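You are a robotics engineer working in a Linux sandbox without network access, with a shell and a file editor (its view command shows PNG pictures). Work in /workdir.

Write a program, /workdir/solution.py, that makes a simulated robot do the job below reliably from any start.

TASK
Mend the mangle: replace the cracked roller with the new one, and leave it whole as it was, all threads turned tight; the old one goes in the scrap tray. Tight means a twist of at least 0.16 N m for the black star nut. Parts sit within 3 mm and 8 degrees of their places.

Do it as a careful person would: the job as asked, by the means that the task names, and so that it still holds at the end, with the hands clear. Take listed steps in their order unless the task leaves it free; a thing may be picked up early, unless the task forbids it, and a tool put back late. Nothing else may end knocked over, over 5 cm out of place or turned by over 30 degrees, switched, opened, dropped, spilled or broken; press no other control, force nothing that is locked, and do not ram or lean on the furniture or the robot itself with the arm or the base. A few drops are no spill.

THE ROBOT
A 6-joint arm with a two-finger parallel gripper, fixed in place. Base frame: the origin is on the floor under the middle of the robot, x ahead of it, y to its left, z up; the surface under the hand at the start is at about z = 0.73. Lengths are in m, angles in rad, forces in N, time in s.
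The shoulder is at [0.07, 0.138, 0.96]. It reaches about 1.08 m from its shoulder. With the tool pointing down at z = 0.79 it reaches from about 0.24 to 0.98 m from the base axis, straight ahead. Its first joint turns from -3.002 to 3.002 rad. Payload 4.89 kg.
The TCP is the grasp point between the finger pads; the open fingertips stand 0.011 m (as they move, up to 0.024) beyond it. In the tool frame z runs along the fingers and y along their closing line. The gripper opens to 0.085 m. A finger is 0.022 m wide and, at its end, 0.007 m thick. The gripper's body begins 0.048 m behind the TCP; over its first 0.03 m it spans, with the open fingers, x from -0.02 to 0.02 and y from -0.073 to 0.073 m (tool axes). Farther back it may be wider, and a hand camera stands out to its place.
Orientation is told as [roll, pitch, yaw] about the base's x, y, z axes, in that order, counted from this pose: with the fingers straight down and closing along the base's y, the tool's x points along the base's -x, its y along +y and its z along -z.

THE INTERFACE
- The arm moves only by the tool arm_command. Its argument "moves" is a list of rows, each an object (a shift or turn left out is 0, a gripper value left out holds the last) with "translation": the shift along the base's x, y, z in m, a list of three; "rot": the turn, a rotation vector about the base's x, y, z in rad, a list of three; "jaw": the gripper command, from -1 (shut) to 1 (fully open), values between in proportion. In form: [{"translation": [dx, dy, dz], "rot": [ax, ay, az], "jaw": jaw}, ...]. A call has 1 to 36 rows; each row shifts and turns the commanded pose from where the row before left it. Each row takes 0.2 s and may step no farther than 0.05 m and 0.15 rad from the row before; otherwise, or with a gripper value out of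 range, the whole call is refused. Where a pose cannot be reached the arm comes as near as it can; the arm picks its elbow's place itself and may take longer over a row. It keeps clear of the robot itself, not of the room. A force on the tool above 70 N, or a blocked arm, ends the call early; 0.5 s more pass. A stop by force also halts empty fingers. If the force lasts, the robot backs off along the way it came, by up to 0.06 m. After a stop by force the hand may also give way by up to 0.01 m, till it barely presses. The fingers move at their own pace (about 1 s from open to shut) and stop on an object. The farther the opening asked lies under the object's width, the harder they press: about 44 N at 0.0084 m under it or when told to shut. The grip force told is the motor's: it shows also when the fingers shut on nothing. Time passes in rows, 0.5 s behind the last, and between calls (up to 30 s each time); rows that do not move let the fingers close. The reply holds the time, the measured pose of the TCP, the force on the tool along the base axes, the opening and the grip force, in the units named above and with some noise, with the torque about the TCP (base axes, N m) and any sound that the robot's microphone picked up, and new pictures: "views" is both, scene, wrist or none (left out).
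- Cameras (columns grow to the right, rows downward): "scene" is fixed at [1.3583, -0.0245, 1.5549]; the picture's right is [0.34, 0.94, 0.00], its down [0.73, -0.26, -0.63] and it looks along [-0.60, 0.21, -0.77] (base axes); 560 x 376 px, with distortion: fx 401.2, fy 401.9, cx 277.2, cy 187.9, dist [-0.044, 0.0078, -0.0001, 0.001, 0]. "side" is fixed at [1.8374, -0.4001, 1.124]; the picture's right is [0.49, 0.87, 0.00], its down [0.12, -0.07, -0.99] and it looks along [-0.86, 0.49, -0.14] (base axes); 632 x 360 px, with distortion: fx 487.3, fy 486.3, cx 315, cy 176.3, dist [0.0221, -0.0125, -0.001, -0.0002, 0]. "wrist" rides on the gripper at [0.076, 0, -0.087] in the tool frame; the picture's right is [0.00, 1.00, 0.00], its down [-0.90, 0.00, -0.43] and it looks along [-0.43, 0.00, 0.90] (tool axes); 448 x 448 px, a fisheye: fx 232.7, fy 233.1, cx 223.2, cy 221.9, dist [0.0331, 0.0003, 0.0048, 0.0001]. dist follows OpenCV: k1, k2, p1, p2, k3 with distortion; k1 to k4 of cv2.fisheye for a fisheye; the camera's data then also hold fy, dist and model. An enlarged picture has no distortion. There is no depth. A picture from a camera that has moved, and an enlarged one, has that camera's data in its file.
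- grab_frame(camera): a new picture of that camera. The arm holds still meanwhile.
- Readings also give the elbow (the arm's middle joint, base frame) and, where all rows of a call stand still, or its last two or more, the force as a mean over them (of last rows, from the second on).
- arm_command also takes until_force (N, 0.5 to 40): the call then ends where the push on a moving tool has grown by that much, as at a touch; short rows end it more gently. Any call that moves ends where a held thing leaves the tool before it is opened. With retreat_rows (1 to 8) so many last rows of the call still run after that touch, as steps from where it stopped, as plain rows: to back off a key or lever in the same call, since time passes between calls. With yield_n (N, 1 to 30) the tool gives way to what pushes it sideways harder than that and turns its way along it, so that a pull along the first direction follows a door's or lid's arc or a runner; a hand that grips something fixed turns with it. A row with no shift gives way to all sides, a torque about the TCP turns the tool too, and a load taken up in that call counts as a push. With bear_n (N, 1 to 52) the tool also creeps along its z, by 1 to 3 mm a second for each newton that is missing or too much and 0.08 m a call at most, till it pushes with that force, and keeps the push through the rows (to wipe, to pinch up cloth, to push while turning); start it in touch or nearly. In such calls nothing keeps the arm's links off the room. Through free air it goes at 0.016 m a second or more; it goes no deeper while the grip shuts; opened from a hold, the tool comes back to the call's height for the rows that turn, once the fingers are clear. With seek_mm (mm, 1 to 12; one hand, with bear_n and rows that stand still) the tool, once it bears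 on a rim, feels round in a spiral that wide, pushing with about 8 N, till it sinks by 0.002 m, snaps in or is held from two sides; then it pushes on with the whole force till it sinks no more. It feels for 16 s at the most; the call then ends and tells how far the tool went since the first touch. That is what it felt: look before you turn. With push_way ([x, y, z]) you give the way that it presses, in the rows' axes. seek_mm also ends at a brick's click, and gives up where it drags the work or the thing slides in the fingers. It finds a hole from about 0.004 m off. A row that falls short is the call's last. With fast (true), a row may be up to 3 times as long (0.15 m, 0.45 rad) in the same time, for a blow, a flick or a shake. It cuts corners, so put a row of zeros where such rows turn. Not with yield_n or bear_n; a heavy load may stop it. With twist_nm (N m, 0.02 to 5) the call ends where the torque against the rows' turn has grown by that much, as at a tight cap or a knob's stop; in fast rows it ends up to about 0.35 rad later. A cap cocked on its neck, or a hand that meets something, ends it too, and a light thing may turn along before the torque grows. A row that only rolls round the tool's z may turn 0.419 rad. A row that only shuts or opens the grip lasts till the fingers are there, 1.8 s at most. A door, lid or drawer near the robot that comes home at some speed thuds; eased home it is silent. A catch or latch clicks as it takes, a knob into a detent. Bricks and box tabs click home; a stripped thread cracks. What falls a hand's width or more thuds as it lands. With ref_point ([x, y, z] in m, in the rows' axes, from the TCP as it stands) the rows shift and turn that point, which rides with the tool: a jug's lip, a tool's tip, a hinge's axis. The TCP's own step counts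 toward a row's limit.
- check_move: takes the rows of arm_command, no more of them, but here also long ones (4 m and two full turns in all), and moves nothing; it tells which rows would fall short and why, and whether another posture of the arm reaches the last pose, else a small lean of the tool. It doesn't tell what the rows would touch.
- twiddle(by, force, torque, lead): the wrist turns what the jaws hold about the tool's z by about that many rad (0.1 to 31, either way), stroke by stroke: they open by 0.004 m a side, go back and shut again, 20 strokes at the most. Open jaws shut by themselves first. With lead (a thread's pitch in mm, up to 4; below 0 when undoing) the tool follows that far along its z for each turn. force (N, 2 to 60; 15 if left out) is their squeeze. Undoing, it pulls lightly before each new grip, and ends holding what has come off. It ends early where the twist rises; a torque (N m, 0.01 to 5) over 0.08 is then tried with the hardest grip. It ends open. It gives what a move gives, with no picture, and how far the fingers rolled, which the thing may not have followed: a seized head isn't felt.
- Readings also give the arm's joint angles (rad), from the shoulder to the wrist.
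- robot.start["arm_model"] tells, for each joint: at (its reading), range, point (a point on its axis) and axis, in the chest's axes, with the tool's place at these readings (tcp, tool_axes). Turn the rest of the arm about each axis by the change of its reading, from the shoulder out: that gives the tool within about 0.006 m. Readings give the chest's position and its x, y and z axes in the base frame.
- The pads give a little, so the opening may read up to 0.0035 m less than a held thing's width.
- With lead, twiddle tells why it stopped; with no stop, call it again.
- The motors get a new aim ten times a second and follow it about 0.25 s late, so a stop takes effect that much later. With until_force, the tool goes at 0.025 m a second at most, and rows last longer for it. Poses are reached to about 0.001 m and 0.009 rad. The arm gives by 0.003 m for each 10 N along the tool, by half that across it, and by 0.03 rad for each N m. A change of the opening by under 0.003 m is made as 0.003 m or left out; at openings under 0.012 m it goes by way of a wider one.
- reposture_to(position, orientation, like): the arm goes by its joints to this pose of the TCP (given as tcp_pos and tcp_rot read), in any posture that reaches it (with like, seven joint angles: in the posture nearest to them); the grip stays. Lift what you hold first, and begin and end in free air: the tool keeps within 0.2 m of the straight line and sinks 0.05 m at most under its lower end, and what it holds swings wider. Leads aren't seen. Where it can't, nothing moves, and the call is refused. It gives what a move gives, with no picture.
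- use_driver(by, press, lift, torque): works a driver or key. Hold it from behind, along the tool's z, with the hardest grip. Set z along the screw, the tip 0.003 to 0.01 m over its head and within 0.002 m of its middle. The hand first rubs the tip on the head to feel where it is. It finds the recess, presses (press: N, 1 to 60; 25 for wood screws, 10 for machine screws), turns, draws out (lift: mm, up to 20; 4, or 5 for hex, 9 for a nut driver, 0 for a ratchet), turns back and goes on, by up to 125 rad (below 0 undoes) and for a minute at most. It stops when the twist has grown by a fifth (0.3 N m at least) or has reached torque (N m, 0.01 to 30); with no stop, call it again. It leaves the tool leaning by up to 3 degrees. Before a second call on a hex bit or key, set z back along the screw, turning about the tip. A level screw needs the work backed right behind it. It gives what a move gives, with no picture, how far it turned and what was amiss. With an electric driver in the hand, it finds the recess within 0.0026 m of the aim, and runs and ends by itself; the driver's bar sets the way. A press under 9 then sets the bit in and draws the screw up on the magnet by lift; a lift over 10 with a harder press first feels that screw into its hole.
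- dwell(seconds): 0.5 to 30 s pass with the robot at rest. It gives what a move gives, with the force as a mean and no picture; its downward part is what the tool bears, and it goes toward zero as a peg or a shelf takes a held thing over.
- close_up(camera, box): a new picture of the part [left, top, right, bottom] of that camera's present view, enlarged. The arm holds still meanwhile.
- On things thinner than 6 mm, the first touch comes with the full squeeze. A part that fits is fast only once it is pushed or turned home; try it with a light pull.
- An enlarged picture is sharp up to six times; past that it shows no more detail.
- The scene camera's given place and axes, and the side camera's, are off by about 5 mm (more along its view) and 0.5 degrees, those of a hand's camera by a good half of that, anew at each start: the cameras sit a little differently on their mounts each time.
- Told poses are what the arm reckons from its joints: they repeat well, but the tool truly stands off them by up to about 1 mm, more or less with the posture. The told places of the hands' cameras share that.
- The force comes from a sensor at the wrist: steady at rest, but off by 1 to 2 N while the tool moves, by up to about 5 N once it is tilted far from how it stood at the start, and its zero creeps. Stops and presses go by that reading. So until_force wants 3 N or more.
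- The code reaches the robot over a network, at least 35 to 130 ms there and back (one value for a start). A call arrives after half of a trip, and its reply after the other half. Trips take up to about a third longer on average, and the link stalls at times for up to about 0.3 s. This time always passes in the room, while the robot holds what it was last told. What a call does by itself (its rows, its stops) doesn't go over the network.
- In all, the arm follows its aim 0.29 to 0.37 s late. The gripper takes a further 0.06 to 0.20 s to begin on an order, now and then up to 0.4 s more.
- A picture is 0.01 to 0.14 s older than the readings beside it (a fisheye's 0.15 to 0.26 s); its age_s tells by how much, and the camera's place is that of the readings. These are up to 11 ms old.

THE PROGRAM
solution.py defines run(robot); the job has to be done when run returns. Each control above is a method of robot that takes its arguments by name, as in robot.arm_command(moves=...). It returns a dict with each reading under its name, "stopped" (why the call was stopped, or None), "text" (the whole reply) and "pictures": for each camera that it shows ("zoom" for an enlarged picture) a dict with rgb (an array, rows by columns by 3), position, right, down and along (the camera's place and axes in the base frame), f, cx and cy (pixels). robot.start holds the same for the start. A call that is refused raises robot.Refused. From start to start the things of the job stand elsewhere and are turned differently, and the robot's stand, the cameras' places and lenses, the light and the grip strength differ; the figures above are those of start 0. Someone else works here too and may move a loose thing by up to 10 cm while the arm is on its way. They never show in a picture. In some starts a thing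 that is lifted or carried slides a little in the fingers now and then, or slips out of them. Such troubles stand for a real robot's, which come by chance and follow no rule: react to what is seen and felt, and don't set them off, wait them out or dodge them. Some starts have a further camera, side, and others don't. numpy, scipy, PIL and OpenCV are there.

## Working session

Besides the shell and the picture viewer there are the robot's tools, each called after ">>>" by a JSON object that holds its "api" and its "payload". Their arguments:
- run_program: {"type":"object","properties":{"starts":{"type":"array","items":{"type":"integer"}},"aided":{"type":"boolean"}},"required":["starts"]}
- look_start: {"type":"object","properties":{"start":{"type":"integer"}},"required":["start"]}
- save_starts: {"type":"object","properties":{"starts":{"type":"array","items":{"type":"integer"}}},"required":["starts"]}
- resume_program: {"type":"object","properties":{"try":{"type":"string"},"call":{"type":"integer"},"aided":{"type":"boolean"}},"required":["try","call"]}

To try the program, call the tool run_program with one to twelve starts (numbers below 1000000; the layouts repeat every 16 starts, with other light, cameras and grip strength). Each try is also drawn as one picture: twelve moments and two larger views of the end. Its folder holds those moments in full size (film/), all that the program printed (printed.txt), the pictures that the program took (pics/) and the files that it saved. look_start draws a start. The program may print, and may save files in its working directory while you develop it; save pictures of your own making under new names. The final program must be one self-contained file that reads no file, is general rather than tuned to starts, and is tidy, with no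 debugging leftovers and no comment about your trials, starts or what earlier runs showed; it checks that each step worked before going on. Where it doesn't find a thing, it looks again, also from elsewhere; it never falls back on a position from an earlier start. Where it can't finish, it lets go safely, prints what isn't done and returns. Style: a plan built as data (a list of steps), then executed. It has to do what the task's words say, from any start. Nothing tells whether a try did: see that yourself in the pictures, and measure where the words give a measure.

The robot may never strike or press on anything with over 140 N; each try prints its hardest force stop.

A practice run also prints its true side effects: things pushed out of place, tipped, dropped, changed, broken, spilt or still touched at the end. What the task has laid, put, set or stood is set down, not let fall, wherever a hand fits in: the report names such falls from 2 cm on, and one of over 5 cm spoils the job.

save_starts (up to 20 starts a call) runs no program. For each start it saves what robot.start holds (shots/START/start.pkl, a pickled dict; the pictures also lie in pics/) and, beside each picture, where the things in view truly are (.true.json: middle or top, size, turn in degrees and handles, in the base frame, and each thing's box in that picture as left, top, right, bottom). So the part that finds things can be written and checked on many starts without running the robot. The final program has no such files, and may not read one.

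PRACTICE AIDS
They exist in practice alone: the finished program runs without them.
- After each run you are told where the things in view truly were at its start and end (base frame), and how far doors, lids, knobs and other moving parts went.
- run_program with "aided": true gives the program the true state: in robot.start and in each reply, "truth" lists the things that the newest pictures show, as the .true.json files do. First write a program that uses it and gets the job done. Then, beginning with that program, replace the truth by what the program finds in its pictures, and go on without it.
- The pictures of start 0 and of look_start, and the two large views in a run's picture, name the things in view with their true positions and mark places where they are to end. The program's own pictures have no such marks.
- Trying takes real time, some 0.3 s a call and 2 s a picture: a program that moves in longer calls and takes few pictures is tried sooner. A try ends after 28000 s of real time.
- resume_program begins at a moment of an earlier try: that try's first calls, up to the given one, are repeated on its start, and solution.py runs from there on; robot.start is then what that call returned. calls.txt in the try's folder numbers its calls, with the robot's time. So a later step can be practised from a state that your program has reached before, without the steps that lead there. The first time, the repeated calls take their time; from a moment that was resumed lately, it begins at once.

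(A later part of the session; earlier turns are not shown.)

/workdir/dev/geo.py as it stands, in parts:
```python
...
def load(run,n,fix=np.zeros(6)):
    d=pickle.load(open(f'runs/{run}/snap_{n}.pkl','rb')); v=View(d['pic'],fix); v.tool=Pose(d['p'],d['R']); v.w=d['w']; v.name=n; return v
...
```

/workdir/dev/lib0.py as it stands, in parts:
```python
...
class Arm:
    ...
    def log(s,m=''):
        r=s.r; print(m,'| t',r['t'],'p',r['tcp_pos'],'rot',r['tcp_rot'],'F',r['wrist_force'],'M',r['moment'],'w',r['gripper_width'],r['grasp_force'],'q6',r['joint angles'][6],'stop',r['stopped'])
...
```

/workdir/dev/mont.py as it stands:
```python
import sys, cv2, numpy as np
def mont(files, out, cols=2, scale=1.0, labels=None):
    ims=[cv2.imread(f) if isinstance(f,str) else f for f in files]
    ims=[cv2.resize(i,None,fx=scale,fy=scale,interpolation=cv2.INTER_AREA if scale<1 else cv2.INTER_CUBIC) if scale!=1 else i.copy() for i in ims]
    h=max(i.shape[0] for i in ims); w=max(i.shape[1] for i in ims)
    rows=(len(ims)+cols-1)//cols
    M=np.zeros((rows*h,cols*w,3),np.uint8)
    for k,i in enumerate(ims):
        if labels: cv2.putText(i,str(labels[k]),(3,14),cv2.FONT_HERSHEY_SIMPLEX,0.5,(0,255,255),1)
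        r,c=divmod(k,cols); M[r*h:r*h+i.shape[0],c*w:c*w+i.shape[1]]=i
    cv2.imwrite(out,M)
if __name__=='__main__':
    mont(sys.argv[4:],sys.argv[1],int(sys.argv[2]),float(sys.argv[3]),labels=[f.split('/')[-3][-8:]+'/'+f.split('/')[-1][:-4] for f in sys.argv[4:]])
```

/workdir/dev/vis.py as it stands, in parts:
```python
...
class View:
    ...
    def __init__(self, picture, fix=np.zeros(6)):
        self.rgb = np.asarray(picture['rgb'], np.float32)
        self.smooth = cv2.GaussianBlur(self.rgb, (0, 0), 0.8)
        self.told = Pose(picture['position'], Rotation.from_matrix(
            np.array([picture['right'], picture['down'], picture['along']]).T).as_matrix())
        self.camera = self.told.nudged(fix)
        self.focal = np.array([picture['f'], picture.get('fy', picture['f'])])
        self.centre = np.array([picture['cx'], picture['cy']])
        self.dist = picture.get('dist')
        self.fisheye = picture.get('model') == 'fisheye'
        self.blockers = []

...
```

View /workdir/dev/m.png

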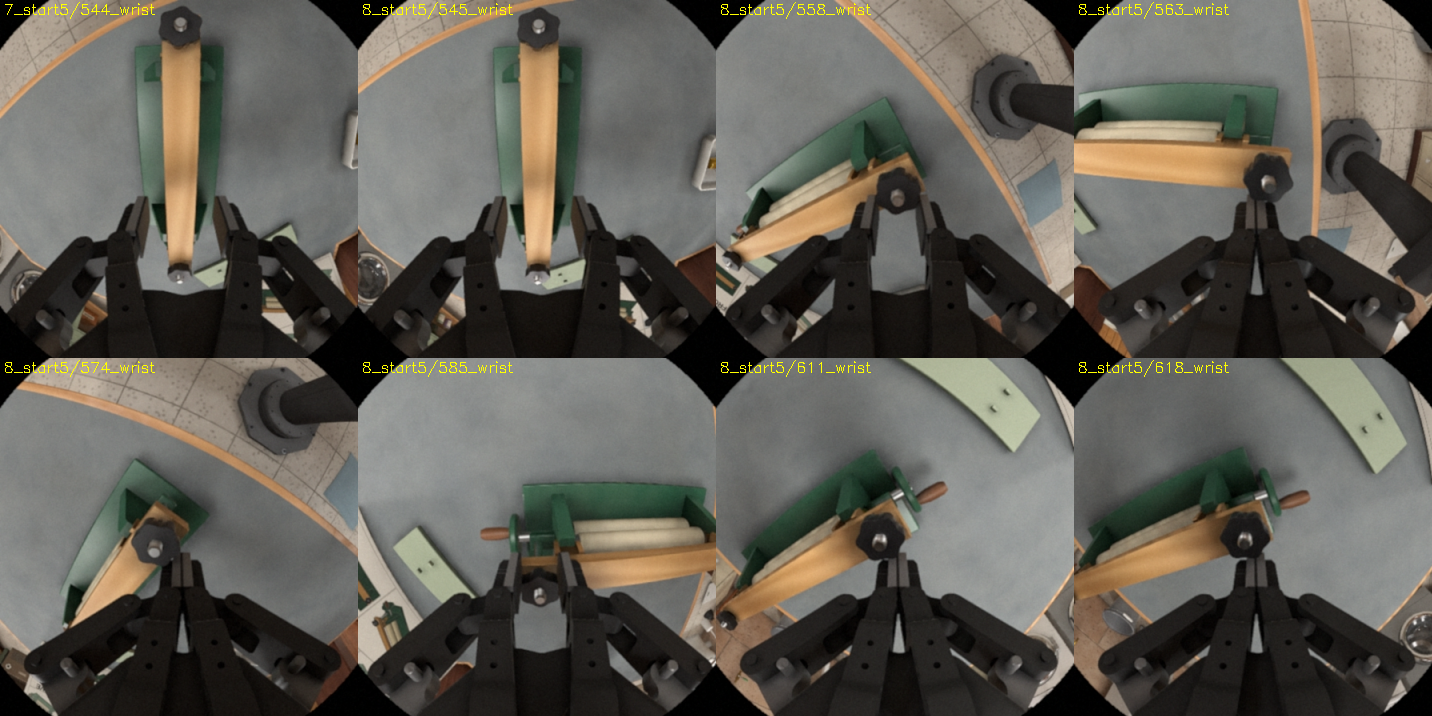

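```bash
cd /workdir
cat > dev/p1_model.py <<'EOF'
"""Mends the mangle: takes it apart, scraps the cracked roller, fits the new one and closes it up again.

Things are found by matching their shapes to the pictures. The job itself is the list PLAN at the end.
Lengths are in m, angles in rad. The hand's frame has z up, y along the closing line and the camera at -x.
"""
import cv2
import numpy as np
from scipy import ndimage
from scipy.spatial import ConvexHull
from scipy.spatial.transform import Rotation

X, Y, Z = np.eye(3)
TABLE = 0.73


# ---------------------------------------------------------------- geometry

def turn(vector):
    return Rotation.from_rotvec(vector).as_matrix()


def rotvec(matrix):
    return Rotation.from_matrix(matrix).as_rotvec()


def norm(v):
    return np.linalg.norm(v, axis=-1)


def unit(v):
    return v / np.maximum(norm(v), 1e-12)[..., None]


def wrap(angle, period=2 * np.pi):
    return (angle + period / 2) % period - period / 2


def ramp(value, low, high):
    return np.clip((value - low) / (high - low), 0, 1)


def swing(a, b):
    """The shortest turn, as a rotation vector, from direction a to direction b."""
    axis = np.cross(a, b)
    return unit(axis) * np.arctan2(norm(axis), a @ b)


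class Pose:
    """A place p with axes R."""

    def __init__(self, p=(0, 0, 0), R=None):
        self.p = np.array(p, float)
        self.R = np.eye(3) if R is None else np.array(R, float)

    @staticmethod
    def flat(p, yaw):
        return Pose(p, turn(yaw * Z))

    @property
    def lean(self):
        return swing(Z, self.R[:, 2])

    @property
    def yaw(self):
        level = turn(-self.lean) @ self.R
        return np.arctan2(level[1, 0], level[0, 0])

    def __call__(self, points):
        return np.asarray(points) @ self.R.T + self.p

    def __mul__(self, other):
        return Pose(self(other.p), self.R @ other.R)

    def __add__(self, shift):
        return Pose(self.p + shift, self.R)

    def inv(self):
        return Pose(-self.R.T @ self.p, self.R.T)

    def nudged(self, change):
        """Shifted by change[:3] and turned by change[3:], both in its own axes."""
        return self * Pose(change[:3], turn(change[3:]))

    def at_height(self, z):
        return Pose([self.p[0], self.p[1], z], self.R)


def circle(centre, axis, radius, n=24):
    axis = unit(np.array(axis, float))
    u = unit(np.cross(Y if abs(axis[1]) < 0.9 else X, axis))
    angles = np.arange(n)[:, None] * 2 * np.pi / n
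    return np.array(centre) + np.reshape(radius, (-1, 1)) * (np.cos(angles) * u + np.sin(angles) * np.cross(axis, u))


class Shape:
    """A rigid thing made of coloured convex pieces: what it hides and which edges it shows."""

    def __init__(self, spacing=0.002):
        self.spacing = spacing
        self.pieces, self.rods = [], []
        self.corners, self.points, self.tangents = np.zeros((3, 0, 3))

    def spread(self, a, b):
        n = max(1, round(norm(b - a) / self.spacing))
        return a + (np.arange(n)[:, None] + 0.5) / n * (b - a)

    def line(self, a, b):
        points = self.spread(a, b)
        self.points = np.vstack([self.points, points])
        self.tangents = np.vstack([self.tangents, np.tile(unit(b - a), (len(points), 1))])

    def loop(self, corners):
        for a, b in zip(corners, np.roll(corners, -1, 0)):
            self.line(a, b)
        return self

    def piece(self, corners, colour=None):
        self.pieces.append((np.unique(ConvexHull(corners).equations.round(6), axis=0), colour))
        self.corners = np.vstack([self.corners, corners])
        return self

    def prism(self, outline, lift, colour=None, edges=True):
        outline = np.array(outline, float)
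        if edges:
            self.loop(outline).loop(outline + lift)
            for corner in outline:
                self.line(corner, corner + lift)
        return self.piece(np.vstack([outline, outline + lift]), colour)

    def box(self, xs, ys, zs, colour=None, edges=True):
        foot = [(xs[i], ys[j], zs[0]) for i, j in ((0, 0), (1, 0), (1, 1), (0, 1))]
        return self.prism(foot, (zs[1] - zs[0]) * Z, colour, edges)

    def rod(self, a, b, radius, colour=None, rims=(0, 1), edges=True):
        ends = np.array([a, b], float)
        circles = [circle(end, ends[1] - ends[0], radius) for end in ends]
        if edges:
            self.rods.append((*ends, radius))
            for k in rims:
                self.loop(circles[k])
        return self.piece(np.vstack(circles), colour)

    def joined(self, others):
        """One shape of this one and of (shape, pose) pairs."""
        whole = Shape(self.spacing)
        for shape, pose in [(self, Pose())] + list(others):
            whole.corners = np.vstack([whole.corners, pose(shape.corners)])
            whole.points = np.vstack([whole.points, pose(shape.points)])
            whole.tangents = np.vstack([whole.tangents, shape.tangents @ pose.R.T])
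            whole.rods += [(pose(a), pose(b), radius) for a, b, radius in shape.rods]
            for planes, colour in shape.pieces:
                normals = planes[:, :3] @ pose.R.T
                whole.pieces.append((np.c_[normals, planes[:, 3] - normals @ pose.p], colour))
        return whole

    def edges(self, eye):
        """Edge points and their directions, with the outlines of the round pieces as seen from eye."""
        points, tangents = [self.points], [self.tangents]
        for a, b, radius in self.rods:
            axis, spine = unit(b - a), self.spread(a, b)
            out = (eye - a) - ((eye - a) @ axis) * axis
            cos = radius / max(norm(out), radius)
            for side in (-1, 1):
                points.append(spine + radius * (cos * unit(out) + side * np.sqrt(1 - cos ** 2) * np.cross(axis, unit(out))))
                tangents.append(np.tile(axis, (len(spine), 1)))
        return np.vstack(points), np.vstack(tangents)

    def hits(self, eye, points, slack=0.0):
        """For each piece, at which share of the way from eye to each point it is met (inf: not at all)."""
        shares = []
        for planes, _ in self.pieces:
            rate = (points - eye) @ planes[:, :3].T
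            rate[np.abs(rate) < 1e-12] = 1e-12
            crossing = -(planes[:, :3] @ eye + planes[:, 3] + slack) / rate
            enter = np.maximum(np.where(rate < 0, crossing, 0).max(1), 0)
            leave = np.minimum(np.where(rate > 0, crossing, 1).min(1), 1)
            shares.append(np.where(enter < leave, enter, np.inf))
        return np.array(shares)

    def hides(self, eye, points):
        return np.isfinite(self.hits(eye, points, 0.0003)).any(0)


def both(value):
    return -value, value


# ---------------------------------------------------------------- the mangle's parts and the hand

STUD_X, STUD_TOP, CHEEK_X = 0.12, 0.1296, 0.095
PITCH = 0.00125
FREE_RUN = 0.008  # a nut rests on the start of its thread this far above its seat


def frame_shape():
    """The frame; its origin is on the table under the bar's middle, and x points to the hand crank."""
    shape = Shape(0.003).box(both(0.1341), both(0.0541), (0, 0.0123), 'green')
    cheek = ((0.0107, 0.0123), (0.0428, 0.0123), (0.0225, 0.08), (0.0145, 0.08), (0.0107, 0.0747))
    for end in (-1, 1):
        for side in (-1, 1):
            shape.prism([(end * 0.0882, side * y, z) for y, z in cheek], end * 0.0138 * X, 'green')
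        shape.box(sorted((end * 0.088, end * 0.128)), both(0.011), (0.0123, 0.047), 'green', edges=False)
        shape.rod((end * STUD_X, 0, 0.05), (end * STUD_X, 0, STUD_TOP - 0.001), 0.0039, rims=())
        shape.loop(circle((end * STUD_X, 0, STUD_TOP), Z, 0.003))
    shape.rod((-0.08, 0, 0.0294), (0.08, 0, 0.0294), 0.015, 'cream')
    shape.rod((0.138, 0, 0.03), (0.148, 0, 0.03), 0.028, 'green', edges=False)
    return shape


def bar_shape():
    shape = Shape().box(both(0.1351), both(0.014), both(0.006), 'wood')
    for end in (-1, 1):
        shape.loop(circle((end * STUD_X, 0, 0.006), Z, 0.0045))
    return shape


def nut_shape():
    radii = 0.01386 + 0.00113 * np.cos(np.arange(48) * np.pi / 4)
    shape = Shape().rod(-0.008 * Z, 0.008 * Z, 0.0128, 'black', edges=False)
    for face in (-0.008 * Z, 0.008 * Z):
        shape.loop(circle(face, Z, radii, 48)).loop(circle(face, Z, radii[::2] * 0.328))
    return shape


def block_shape():
    shape = Shape(0.001).box(both(0.0077), both(0.01), (-0.013, 0.0126), 'wood')
    for end in (-1, 1):
        shape.box(sorted((end * 0.0077, end * 0.0116)), both(0.016), (-0.0062, 0.0126), 'wood')
    return shape


def roller_shape(colour):
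    shape = Shape().rod(-0.0799 * X, 0.0799 * X, 0.0148, colour)
    for end in (-X, X):
        shape.rod(0.0799 * end, 0.0868 * end, 0.0123, rims=(1,)).rod(0.0868 * end, 0.1036 * end, 0.0091, 'wood', rims=(1,))
    return shape


def tray_shape():
    shape = Shape(0.004).box(both(0.12), both(0.045), (0, 0.004), 'pale', edges=False)
    arc = np.radians([0, 30, 60, 90])
    for radius in (0.0115, 0.015):
        shape.loop(np.array([(sx * 0.11 + radius * np.cos(a), sy * 0.035 + radius * np.sin(a), 0.03)
                             for k, (sx, sy) in enumerate(((1, 1), (-1, 1), (-1, -1), (1, -1))) for a in arc + k * np.pi / 2]))
    shape.corners = np.vstack([shape.corners, shape.points])
    return shape


def fingertip(width):
    """How far the fingertips stand below the TCP at this opening."""
    return np.interp(width, [0.0, 0.03, 0.05, 0.07, 0.085], [0.024, 0.023, 0.021, 0.0163, 0.011])


def hand_shape(width):
    tip, half = -fingertip(width), width / 2
    shape = Shape().box(both(0.03), both(0.045), (0.054, 0.16), edges=False)
    link = [(half + 0.002, tip + 0.034), (half + 0.034, tip + 0.034), (0.075, 0.07), (0.06, 0.1), (0.004, 0.1), (0.004, 0.07)]
    for side in (-1, 1):
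        shape.box(both(0.0125), sorted((side * (half - 0.0003), side * (half + 0.011))), (tip - 0.0015, tip + 0.04), edges=False)
        shape.prism([(-0.021, side * y, z) for y, z in link], 0.042 * X, edges=False)
    return shape


FRAME, BAR, NUT, BLOCK, TRAY = frame_shape(), bar_shape(), nut_shape(), block_shape(), tray_shape()
OLD_ROLLER, NEW_ROLLER = roller_shape('wood'), roller_shape('cream')
CRADLE = Shape(0.003).box(both(0.115), both(0.035), (0, 0.007), 'sage')
EOF
cat > dev/p2_vision.py <<'EOF'


# ---------------------------------------------------------------- pictures

class View:
    """One picture with its camera. fix corrects the camera's told place; blockers are (shape, pose) pairs in the way."""

    def __init__(self, picture, fix=np.zeros(6), blockers=()):
        self.rgb = cv2.GaussianBlur(np.asarray(picture['rgb'], np.float32), (0, 0), 0.8)
        axes = np.array([picture['right'], picture['down'], picture['along']]).T
        self.told = Pose(picture['position'], Rotation.from_matrix(axes).as_matrix())
        self.camera = self.told.nudged(fix)
        self.focal = np.array([picture['f'], picture.get('fy', picture['f'])])
        self.centre = np.array([picture['cx'], picture['cy']])
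        self.dist = picture.get('dist')
        self.fisheye = picture.get('model') == 'fisheye'
        self.blockers = list(blockers)
        self.grey = np.array([100.0, 102.0, 104.0])

    def project(self, points, camera=None):
        v = (camera or self.camera).inv()(points)
        if self.fisheye:
            out = np.maximum(np.hypot(v[..., 0], v[..., 1]), 1e-9)
            angle = np.minimum(np.arctan2(out, v[..., 2]), 1.5)
            xy = v[..., :2] * (angle * np.polyval([*self.dist[::-1], 1], angle ** 2) / out)[..., None]
        else:
            xy = np.clip(v[..., :2] / np.maximum(v[..., 2:], 1e-3), -1.5, 1.5)
            if self.dist is not None:
                k1, k2, p1, p2, k3 = self.dist
                x, y = xy[..., 0], xy[..., 1]
                s = x * x + y * y
                gain = np.polyval([k3, k2, k1, 1], s)
                xy = np.stack([x * gain + 2 * p1 * x * y + p2 * (s + 2 * x * x),
                               y * gain + p1 * (s + 2 * y * y) + 2 * p2 * x * y], -1)
        return xy * self.focal + self.centre

    def sees(self, points, others=()):
        uv = self.project(points)
        size = np.array(self.rgb.shape[1::-1])
        seen = ((uv >= 2) & (uv <= size - 3)).all(-1)
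        if self.fisheye:
            seen &= norm(uv - self.centre) < 0.56 * size[0]
        for shape, pose in list(others) + self.blockers:
            if seen.any():
                seen[seen] = ~shape.hides(pose.inv()(self.camera.p), pose.inv()(points[seen]))
        return seen

    def sample(self, uv):
        uv = np.asarray(uv, np.float32).reshape(len(uv), -1, 2)
        return cv2.remap(self.rgb, uv[..., 0], uv[..., 1], cv2.INTER_LINEAR, borderMode=cv2.BORDER_REPLICATE)

    def balance(self, table_points):
        """Takes the bare table's colour as the measure for all colours in this picture."""
        seen = table_points[self.sees(table_points)]
        if len(seen) >= 10:
            self.grey = np.median(self.sample(self.project(seen))[:, 0], axis=0)

    def likeness(self, rgb, colour):
        """How well pixels suit a named colour, from 0 to 1."""
        red, green, blue = np.moveaxis(np.log((rgb + 8) / (self.grey + 8)), -1, 0).astype(np.float32)
        warm, verdant, light = red - blue, green - (red + blue) / 2, (red + green + blue) / 3
        neutral = ramp(np.hypot(warm / 1.8, verdant), 0.13, 0.07)
        if colour == 'green':
            return ramp(verdant, 0.08, 0.2) * ramp(green - red, 0.08, 0.2)
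        if colour == 'wood':
            return ramp(warm, 0.35, 0.55) * ramp(green - red, 0.0, -0.1)
        if colour == 'cream':
            return ramp(light, 0.1, 0.4) * ramp(warm, 0.0, 0.12) * ramp(warm, 0.65, 0.5)
        if colour == 'sage':
            return ramp(verdant, 0.04, 0.09) * ramp(light, -0.3, 0.0)
        if colour == 'black':
            return ramp(light, 0.15, -0.5) * ramp(np.hypot(warm / 1.8, verdant), 0.3, 0.15)
        if colour == 'pale':
            return ramp(light, -0.2, 0.3) * ramp(np.hypot(warm / 1.8, verdant), 0.25, 0.15)
        return neutral * ramp(light, -0.9, -0.6) * ramp(light, 0.65, 0.45)

    def top_view(self, grid, z):
        """The picture laid out on a level grid at height z, and where on it there is something to see."""
        points = np.dstack([grid, np.full(grid.shape[:2], z)])
        coarse = points[::3, ::3]
        seen = self.sees(coarse.reshape(-1, 3)).reshape(coarse.shape[:2])
        seen = ndimage.binary_erosion(seen, border_value=1).repeat(3, 0).repeat(3, 1)[:len(grid), :grid.shape[1]]
        return self.sample(self.project(points)), seen

    def trace(self, shape, pose, reach, others=()):
        """For each visible edge point of the shape: the picture's edge within reach (m) of it, and how clear it is."""
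        points, tangents = shape.edges(pose.inv()(self.camera.p))
        world = pose(points)
        uv = self.project(world)
        along = (self.project(world + 1e-4 * tangents @ pose.R.T) - uv) / 1e-4
        scale = self.focal[0] / norm(world - self.camera.p)
        keep = self.sees(world, [(shape, pose)] + list(others)) & (norm(along) > 0.25 * scale)
        if keep.sum() < 8:
            return None
        uv, along, scale = uv[keep], unit(along[keep]), scale[keep]
        across = along[:, ::-1] * [1, -1]
        span = np.maximum(reach * scale, 1.5)
        steps = np.arange(-np.ceil(span.max()) - 1.5, np.ceil(span.max()) + 1.6, 0.5)
        line = uv[:, None] + steps[:, None] * across[:, None]
        profile = sum(self.sample(line + k * along[:, None]) for k in (-1.2, 0, 1.2)) / 3
        slope = norm(profile[:, 2:] - profile[:, :-2]) / np.sqrt(profile[:, 1:-1].mean(2) / 100 + 0.15)
        before, peak, after = slope[:, :-2], slope[:, 1:-1], slope[:, 2:]
        offset = steps[2:-2] + 0.25 * (after - before) / np.maximum(2 * peak - before - after, 1e-6)
        clear = peak ** 2 / (peak ** 2 + 36)
        merit = np.where((peak >= before) & (peak > after) & (np.abs(offset) <= span[:, None]),
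                         clear * np.sqrt(peak) * np.exp(-1.5 * np.minimum(offset / span[:, None], 9) ** 2), 0)
        best = np.arange(len(uv)), merit.argmax(1)
        shift = np.where(merit[best] > 0, offset[best], 0)
        return dict(points=points[keep], across=across, found=uv + shift[:, None] * across, shift=shift,
                    clear=np.where(merit[best] > 0, clear[best], 0), span=span, share=keep.mean())

    def agreement(self, shape, pose, others=()):
        """The share of the shape's visible edges that the picture bears out at this pose."""
        edges = self.trace(shape, pose, 0.001, others)
        if edges is None or edges['share'] < 0.06:
            return 0.0
        return float(np.mean(edges['clear'] * np.exp(-(edges['shift'] / edges['span']) ** 2)))


ON_TABLE = np.array([0.02, 0.02, 1e-5, 1e-5, 1e-5, 0.2])


def fit(views, shape, pose, slack=ON_TABLE, reach=0.004, others=(), fix=None):
    """Moves a shape, by about slack at most, till its edges lie on those in the views.

    others are (shape, pose) pairs that move with it and may hide it. Given the hand camera's
    correction fix, it refines that as well. Returns the pose and the correction.
    """
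    free = 6 if fix is None else 12
    x = np.r_[np.zeros(6), np.zeros(6) if fix is None else fix]
    prior = 1 / np.r_[slack, [0.003] * 3, [0.008] * 3][:free] ** 2
    for span in np.r_[np.geomspace(reach, 0.0008, 6), 0.0008, 0.0008]:
        now = pose.nudged(x[:6])
        rows, misses, weights, scales = [], [], [], []
        for view in views:
            if fix is not None:
                view.camera = view.told.nudged(x[6:])
            edges = view.trace(shape, now, span, [(other, now * place) for other, place in others])
            if edges is None:
                continue

            def miss(y, view=view, edges=edges):
                camera = view.camera if fix is None else view.told.nudged(y[6:])
                uv = view.project(pose.nudged(y[:6])(edges['points']), camera)
                return ((uv - edges['found']) * edges['across']).sum(1)

            misses.append(miss(x))
            rows.append(np.stack([(miss(x + 1e-6 * e) - misses[-1]) / 1e-6 for e in np.eye(12)[:free]], 1))
            weights.append(edges['clear'])
            scales.append(edges['span'] / 2)
        if not rows:
            break
        J, r, w, scale = np.vstack(rows), *map(np.concatenate, (misses, weights, scales))
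        step = np.zeros(free)
        for _ in range(6):
            weighted = J.T * (0.1 * w / (1 + ((r + J @ step) / scale) ** 2) / scale ** 2)
            step = -np.linalg.solve(weighted @ J + np.diag(prior), weighted @ r + prior * x[:free])
        x[:free] += step
    return pose.nudged(x[:6]), x[6:]


def level_grid(centre, radius, cell):
    steps = np.arange(-round(radius / cell), round(radius / cell) + 1) * cell
    return np.dstack(np.meshgrid(centre[0] + steps, centre[1] + steps, indexing='ij'))


def thin(items, count):
    return items[np.unique(np.linspace(0, len(items) - 1, count).astype(int))] if len(items) else items


def stencil(shape, cell):
    """What the shape shows from above: rows of (feature, point, weight), where a feature is 'edge' or a colour."""
    eye = 50 * Z
    points, tangents = shape.edges(eye)
    shown = thin(np.flatnonzero(~shape.hides(eye, points) & (np.abs(tangents[:, 2]) < 0.3)), 110)
    marks = [('edge', points[k], np.exp(2j * np.arctan2(tangents[k, 0], -tangents[k, 1])) / len(shown)) for k in shown]
    size = np.abs(shape.corners[:, :2]).max()
    grid = level_grid((0, 0), size * 1.1 + 5 * cell + 0.006, max(cell, size / 40))
    floor = np.dstack([grid, np.full(grid.shape[:2], shape.corners[:, 2].min())]).reshape(-1, 3)
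    shares = shape.hits(eye, floor - 0.001 * Z)
    covered = np.isfinite(shares).any(0)
    colours = np.array([colour or '' for _, colour in shape.pieces])[shares.argmin(0)]
    painted = np.unique(colours[covered & (colours != '')])
    for colour in painted:
        own = thin(np.flatnonzero(covered & (colours == colour)), 37)
        marks += [(colour, eye + shares[:, k].min() * (floor[k] - eye), 0.6 / len(own) / len(painted)) for k in own]
    gap = ndimage.distance_transform_edt(~covered.reshape(grid.shape[:2])).ravel() * max(cell, size / 40)
    ring = thin(np.flatnonzero((gap > 0.1 * size + cell) & (gap <= 0.1 * size + 4 * cell + 0.004)), 37)
    return marks + [('table', floor[k], 0.4 / len(ring)) for k in ring]


def search(view, shape, z, centre, radius, cell, yaws, count=4):
    """The likeliest level poses of a shape with its origin at height z, as (score, pose) pairs."""
    marks = stencil(shape, cell)
    rim = int(max(norm(point[:2]) for _, point, _ in marks) / cell) + 2
    grid = level_grid(centre, radius + rim * cell, cell)
    layer = max(2 * cell, 0.003)
    top = max(point[2] for _, point, _ in marks)
    marks = [(feature, round((top - point[2]) / layer), point, weight) for feature, point, weight in marks]
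    pictures = {level: view.top_view(grid, z + top - level * layer) for level in {mark[1] for mark in marks}}
    maps = {}
    for feature, level in {mark[:2] for mark in marks}:
        rgb, seen = pictures[level]
        if feature == 'edge':
            slope = (cv2.Sobel(rgb, -1, 0, 1) + 1j * cv2.Sobel(rgb, -1, 1, 0)) / 8
            double = (slope ** 2).sum(2) / (rgb.mean(2) / 100 + 0.15)
            maps[feature, level] = (double / (np.abs(double) + 16) * seen).astype(np.complex64)
        else:
            maps[feature, level] = np.where(seen, view.likeness(rgb, feature), 0.3).astype(np.float32)
    n = len(grid) - 2 * rim
    best, best_yaw = np.full((n, n), -np.inf), np.zeros((n, n))
    for yaw in yaws:
        score, spin = np.zeros((n, n), np.float32), turn(yaw * Z)
        for feature, level, point, weight in marks:
            i, j = np.round(spin[:2] @ point / cell).astype(int) + rim
            patch = maps[feature, level][i:i + n, j:j + n]
            score += (patch * np.complex64(np.conj(weight * np.exp(2j * yaw)))).real if feature == 'edge' else patch * weight
        best_yaw[score > best] = yaw
        best = np.maximum(best, score)
    peaks = np.argwhere(best == ndimage.maximum_filter(best, 2 * max(3, rim // 3) + 1))
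    peaks = sorted(map(tuple, peaks), key=lambda k: -best[k])[:count]
    return [(float(best[i, j]), Pose.flat([*grid[i + rim, j + rim], z], best_yaw[i, j])) for i, j in peaks]
EOF
cat > dev/t1.py <<'EOF'
import sys,pickle,json,glob,time; sys.path.insert(0,'dev')
exec(open('dev/p1_model.py').read()); exec(open('dev/p2_vision.py').read())
from mont import mont
np.set_printoptions(precision=3,suppress=True,linewidth=160)
WHOLE=FRAME.joined([(BAR,Pose([0,0,.102])),(OLD_ROLLER,Pose([0,0,.06]))]+[(NUT,Pose([e*.12,0,.116])) for e in (-1,1)])
SPARE=CRADLE.joined([(NEW_ROLLER,Pose([0,0,.027]))])
ims=[]
for s in map(int,sys.argv[1:]):
    st=pickle.load(open(f'shots/{s}/start.pkl','rb')); T={}
    for f in glob.glob(f'shots/{s}/pics/*.true.json'):
        for t in json.load(open(f))['things']:
            if 'centre' in t: T[t['name']]=t
    v=View(st['pictures']['scene']); t0=time.time()
    c=search(v,WHOLE,TABLE,(0.3,0),1.0,0.008,np.radians(np.arange(0,180,6)))
    m=c[0][1]; ring=circle(m.p,Z,0.2,60); v.balance(ring)
    r=search(v,SPARE,TABLE,m.p,0.45,0.005,np.radians(np.arange(0,180,5)))
    y=search(v,TRAY,TABLE,m.p,0.65,0.005,np.radians(np.arange(0,180,4)))
    def e(c,n): return '%s e=%s sc %.2f/%.2f'%(n[:5],(np.round(norm(c[0][1].p[:2]-T[n]['centre'][:2])*1000),round(np.degrees(wrap(c[0][1].yaw-np.radians(T[n]['yaw']),np.pi)))) if n in T else c[0][1].p[:2],c[0][0],c[1][0])
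    print(s,e(c,'wooden spring bar'),'|',e(r,'new roller'),'|',e(y,'scrap tray'),v.grey,'%.1fs'%(time.time()-t0))
    g=level_grid((0.55,0),1.0,0.005); im,seen=v.top_view(g,TABLE); lk=v.likeness(im,'table')*seen
    im=(im*seen[...,None]).astype(np.uint8)[:,:,::-1].copy(); im[...,0]=np.where(lk>.5,255,im[...,0])
    for (sc,p),(a,b) in ((c[0],(.135,.055)),(r[0],(.115,.035)),(y[0],(.125,.05))):
        q=p(np.array([[a,b,0],[-a,b,0],[-a,-b,0],[a,-b,0]]))[:,:2]; cv2.polylines(im,[((q-g[0,0])/0.005)[:,::-1].astype(np.int32)],True,(0,0,255))
    ims.append(im)
mont(ims,'dev/m.png',4,1,labels=sys.argv[1:])
EOF
python3 dev/t1.py $(seq 0 15) | sed 's/np.float64//g'
```

```text
0 woode e=((4.0), -2) sc 1.40/0.85 | new r e=((6.0), -1) sc 1.37/1.02 | scrap e=((10.0), 1) sc 1.60/1.32 [139.381 146.592 145.431] 1.0s
1 woode e=((34.0), 5) sc 1.09/0.84 | new r e=((25.0), 1) sc 1.42/1.05 | scrap e=[ 0.811 -0.165] sc 1.68/1.28 [108.195 106.61  103.877] 1.0s
2 woode e=((15.0), 0) sc 1.09/0.84 | new r e=((9.0), 0) sc 1.28/1.03 | scrap e=[0.452 0.454] sc 1.62/1.19 [146.265 149.346 147.22 ] 1.0s
3 woode e=((22.0), 2) sc 1.26/0.82 | new r e=((10.0), 0) sc 1.33/1.09 | scrap e=[0.559 0.095] sc 1.65/1.45 [147.61  151.565 144.096] 1.0s
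4 woode e=((8.0), 4) sc 1.21/0.91 | new r e=((13.0), -2) sc 1.50/1.09 | scrap e=[0.513 0.469] sc 1.59/1.41 [117.26  114.054 111.684] 1.1s
5 woode e=((11.0), 0) sc 1.45/0.83 | new r e=((5.0), 1) sc 1.54/1.07 | scrap e=[0.517 0.509] sc 1.74/1.27 [130.009 134.1   135.177] 1.0s
6 woode e=((7.0), -2) sc 1.32/0.77 | new r e=((17.0), 2) sc 1.34/1.02 | scrap e=[0.159 0.722] sc 1.75/1.27 [145.24  144.095 136.18 ] 1.0s
7 woode e=((9.0), 3) sc 1.17/0.93 | new r e=((4.0), -2) sc 1.33/1.07 | scrap e=[ 0.734 -0.312] sc 1.66/1.33 [ 97.823 101.832 103.156] 1.0s
8 woode e=((24.0), -1) sc 1.20/0.86 | new r e=((21.0), 3) sc 1.24/1.06 | scrap e=[ 0.548 -0.013] sc 1.59/1.48 [138.866 144.074 139.414] 1.0s
9 woode e=((5.0), 3) sc 1.40/0.87 | new r e=((13.0), 1) sc 1.46/1.07 | scrap e=[0.593 0.002] sc 1.68/1.37 [119.497 122.956 115.951] 1.0s
10 woode e=((12.0), 1) sc 1.23/0.96 | new r e=((13.0), 0) sc 1.28/1.03 | scrap e=[ 0.721 -0.294] sc 1.58/1.27 [112.215 116.573 118.988] 1.0s
11 woode e=((8.0), -1) sc 1.14/0.82 | new r e=((12.0), 2) sc 1.37/0.97 | scrap e=((5.0), -1) sc 1.62/1.57 [124.724 124.418 117.012] 1.0s
12 woode e=((39.0), 1) sc 0.96/0.91 | new r e=((8.0), 1) sc 1.09/0.98 | scrap e=((645.0), 60) sc 1.44/1.36 [141.954 149.46  155.968] 1.0s
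13 woode e=((11.0), -1) sc 1.34/0.83 | new r e=((7.0), 0) sc 1.36/1.03 | scrap e=((4.0), 1) sc 1.44/1.26 [148.587 157.835 160.765] 1.0s
14 woode e=((10.0), 2) sc 1.09/0.88 | new r e=((14.0), 2) sc 1.40/1.03 | scrap e=((13.0), 1) sc 1.67/1.31 [161.875 168.871 170.499] 1.0s
15 woode e=((6.0), 2) sc 1.33/0.85 | new r e=((6.0), -2) sc 1.49/1.08 | scrap e=[ 0.557 -0.095] sc 1.62/1.46 [121.954 123.665 123.26 ] 1.0s
```

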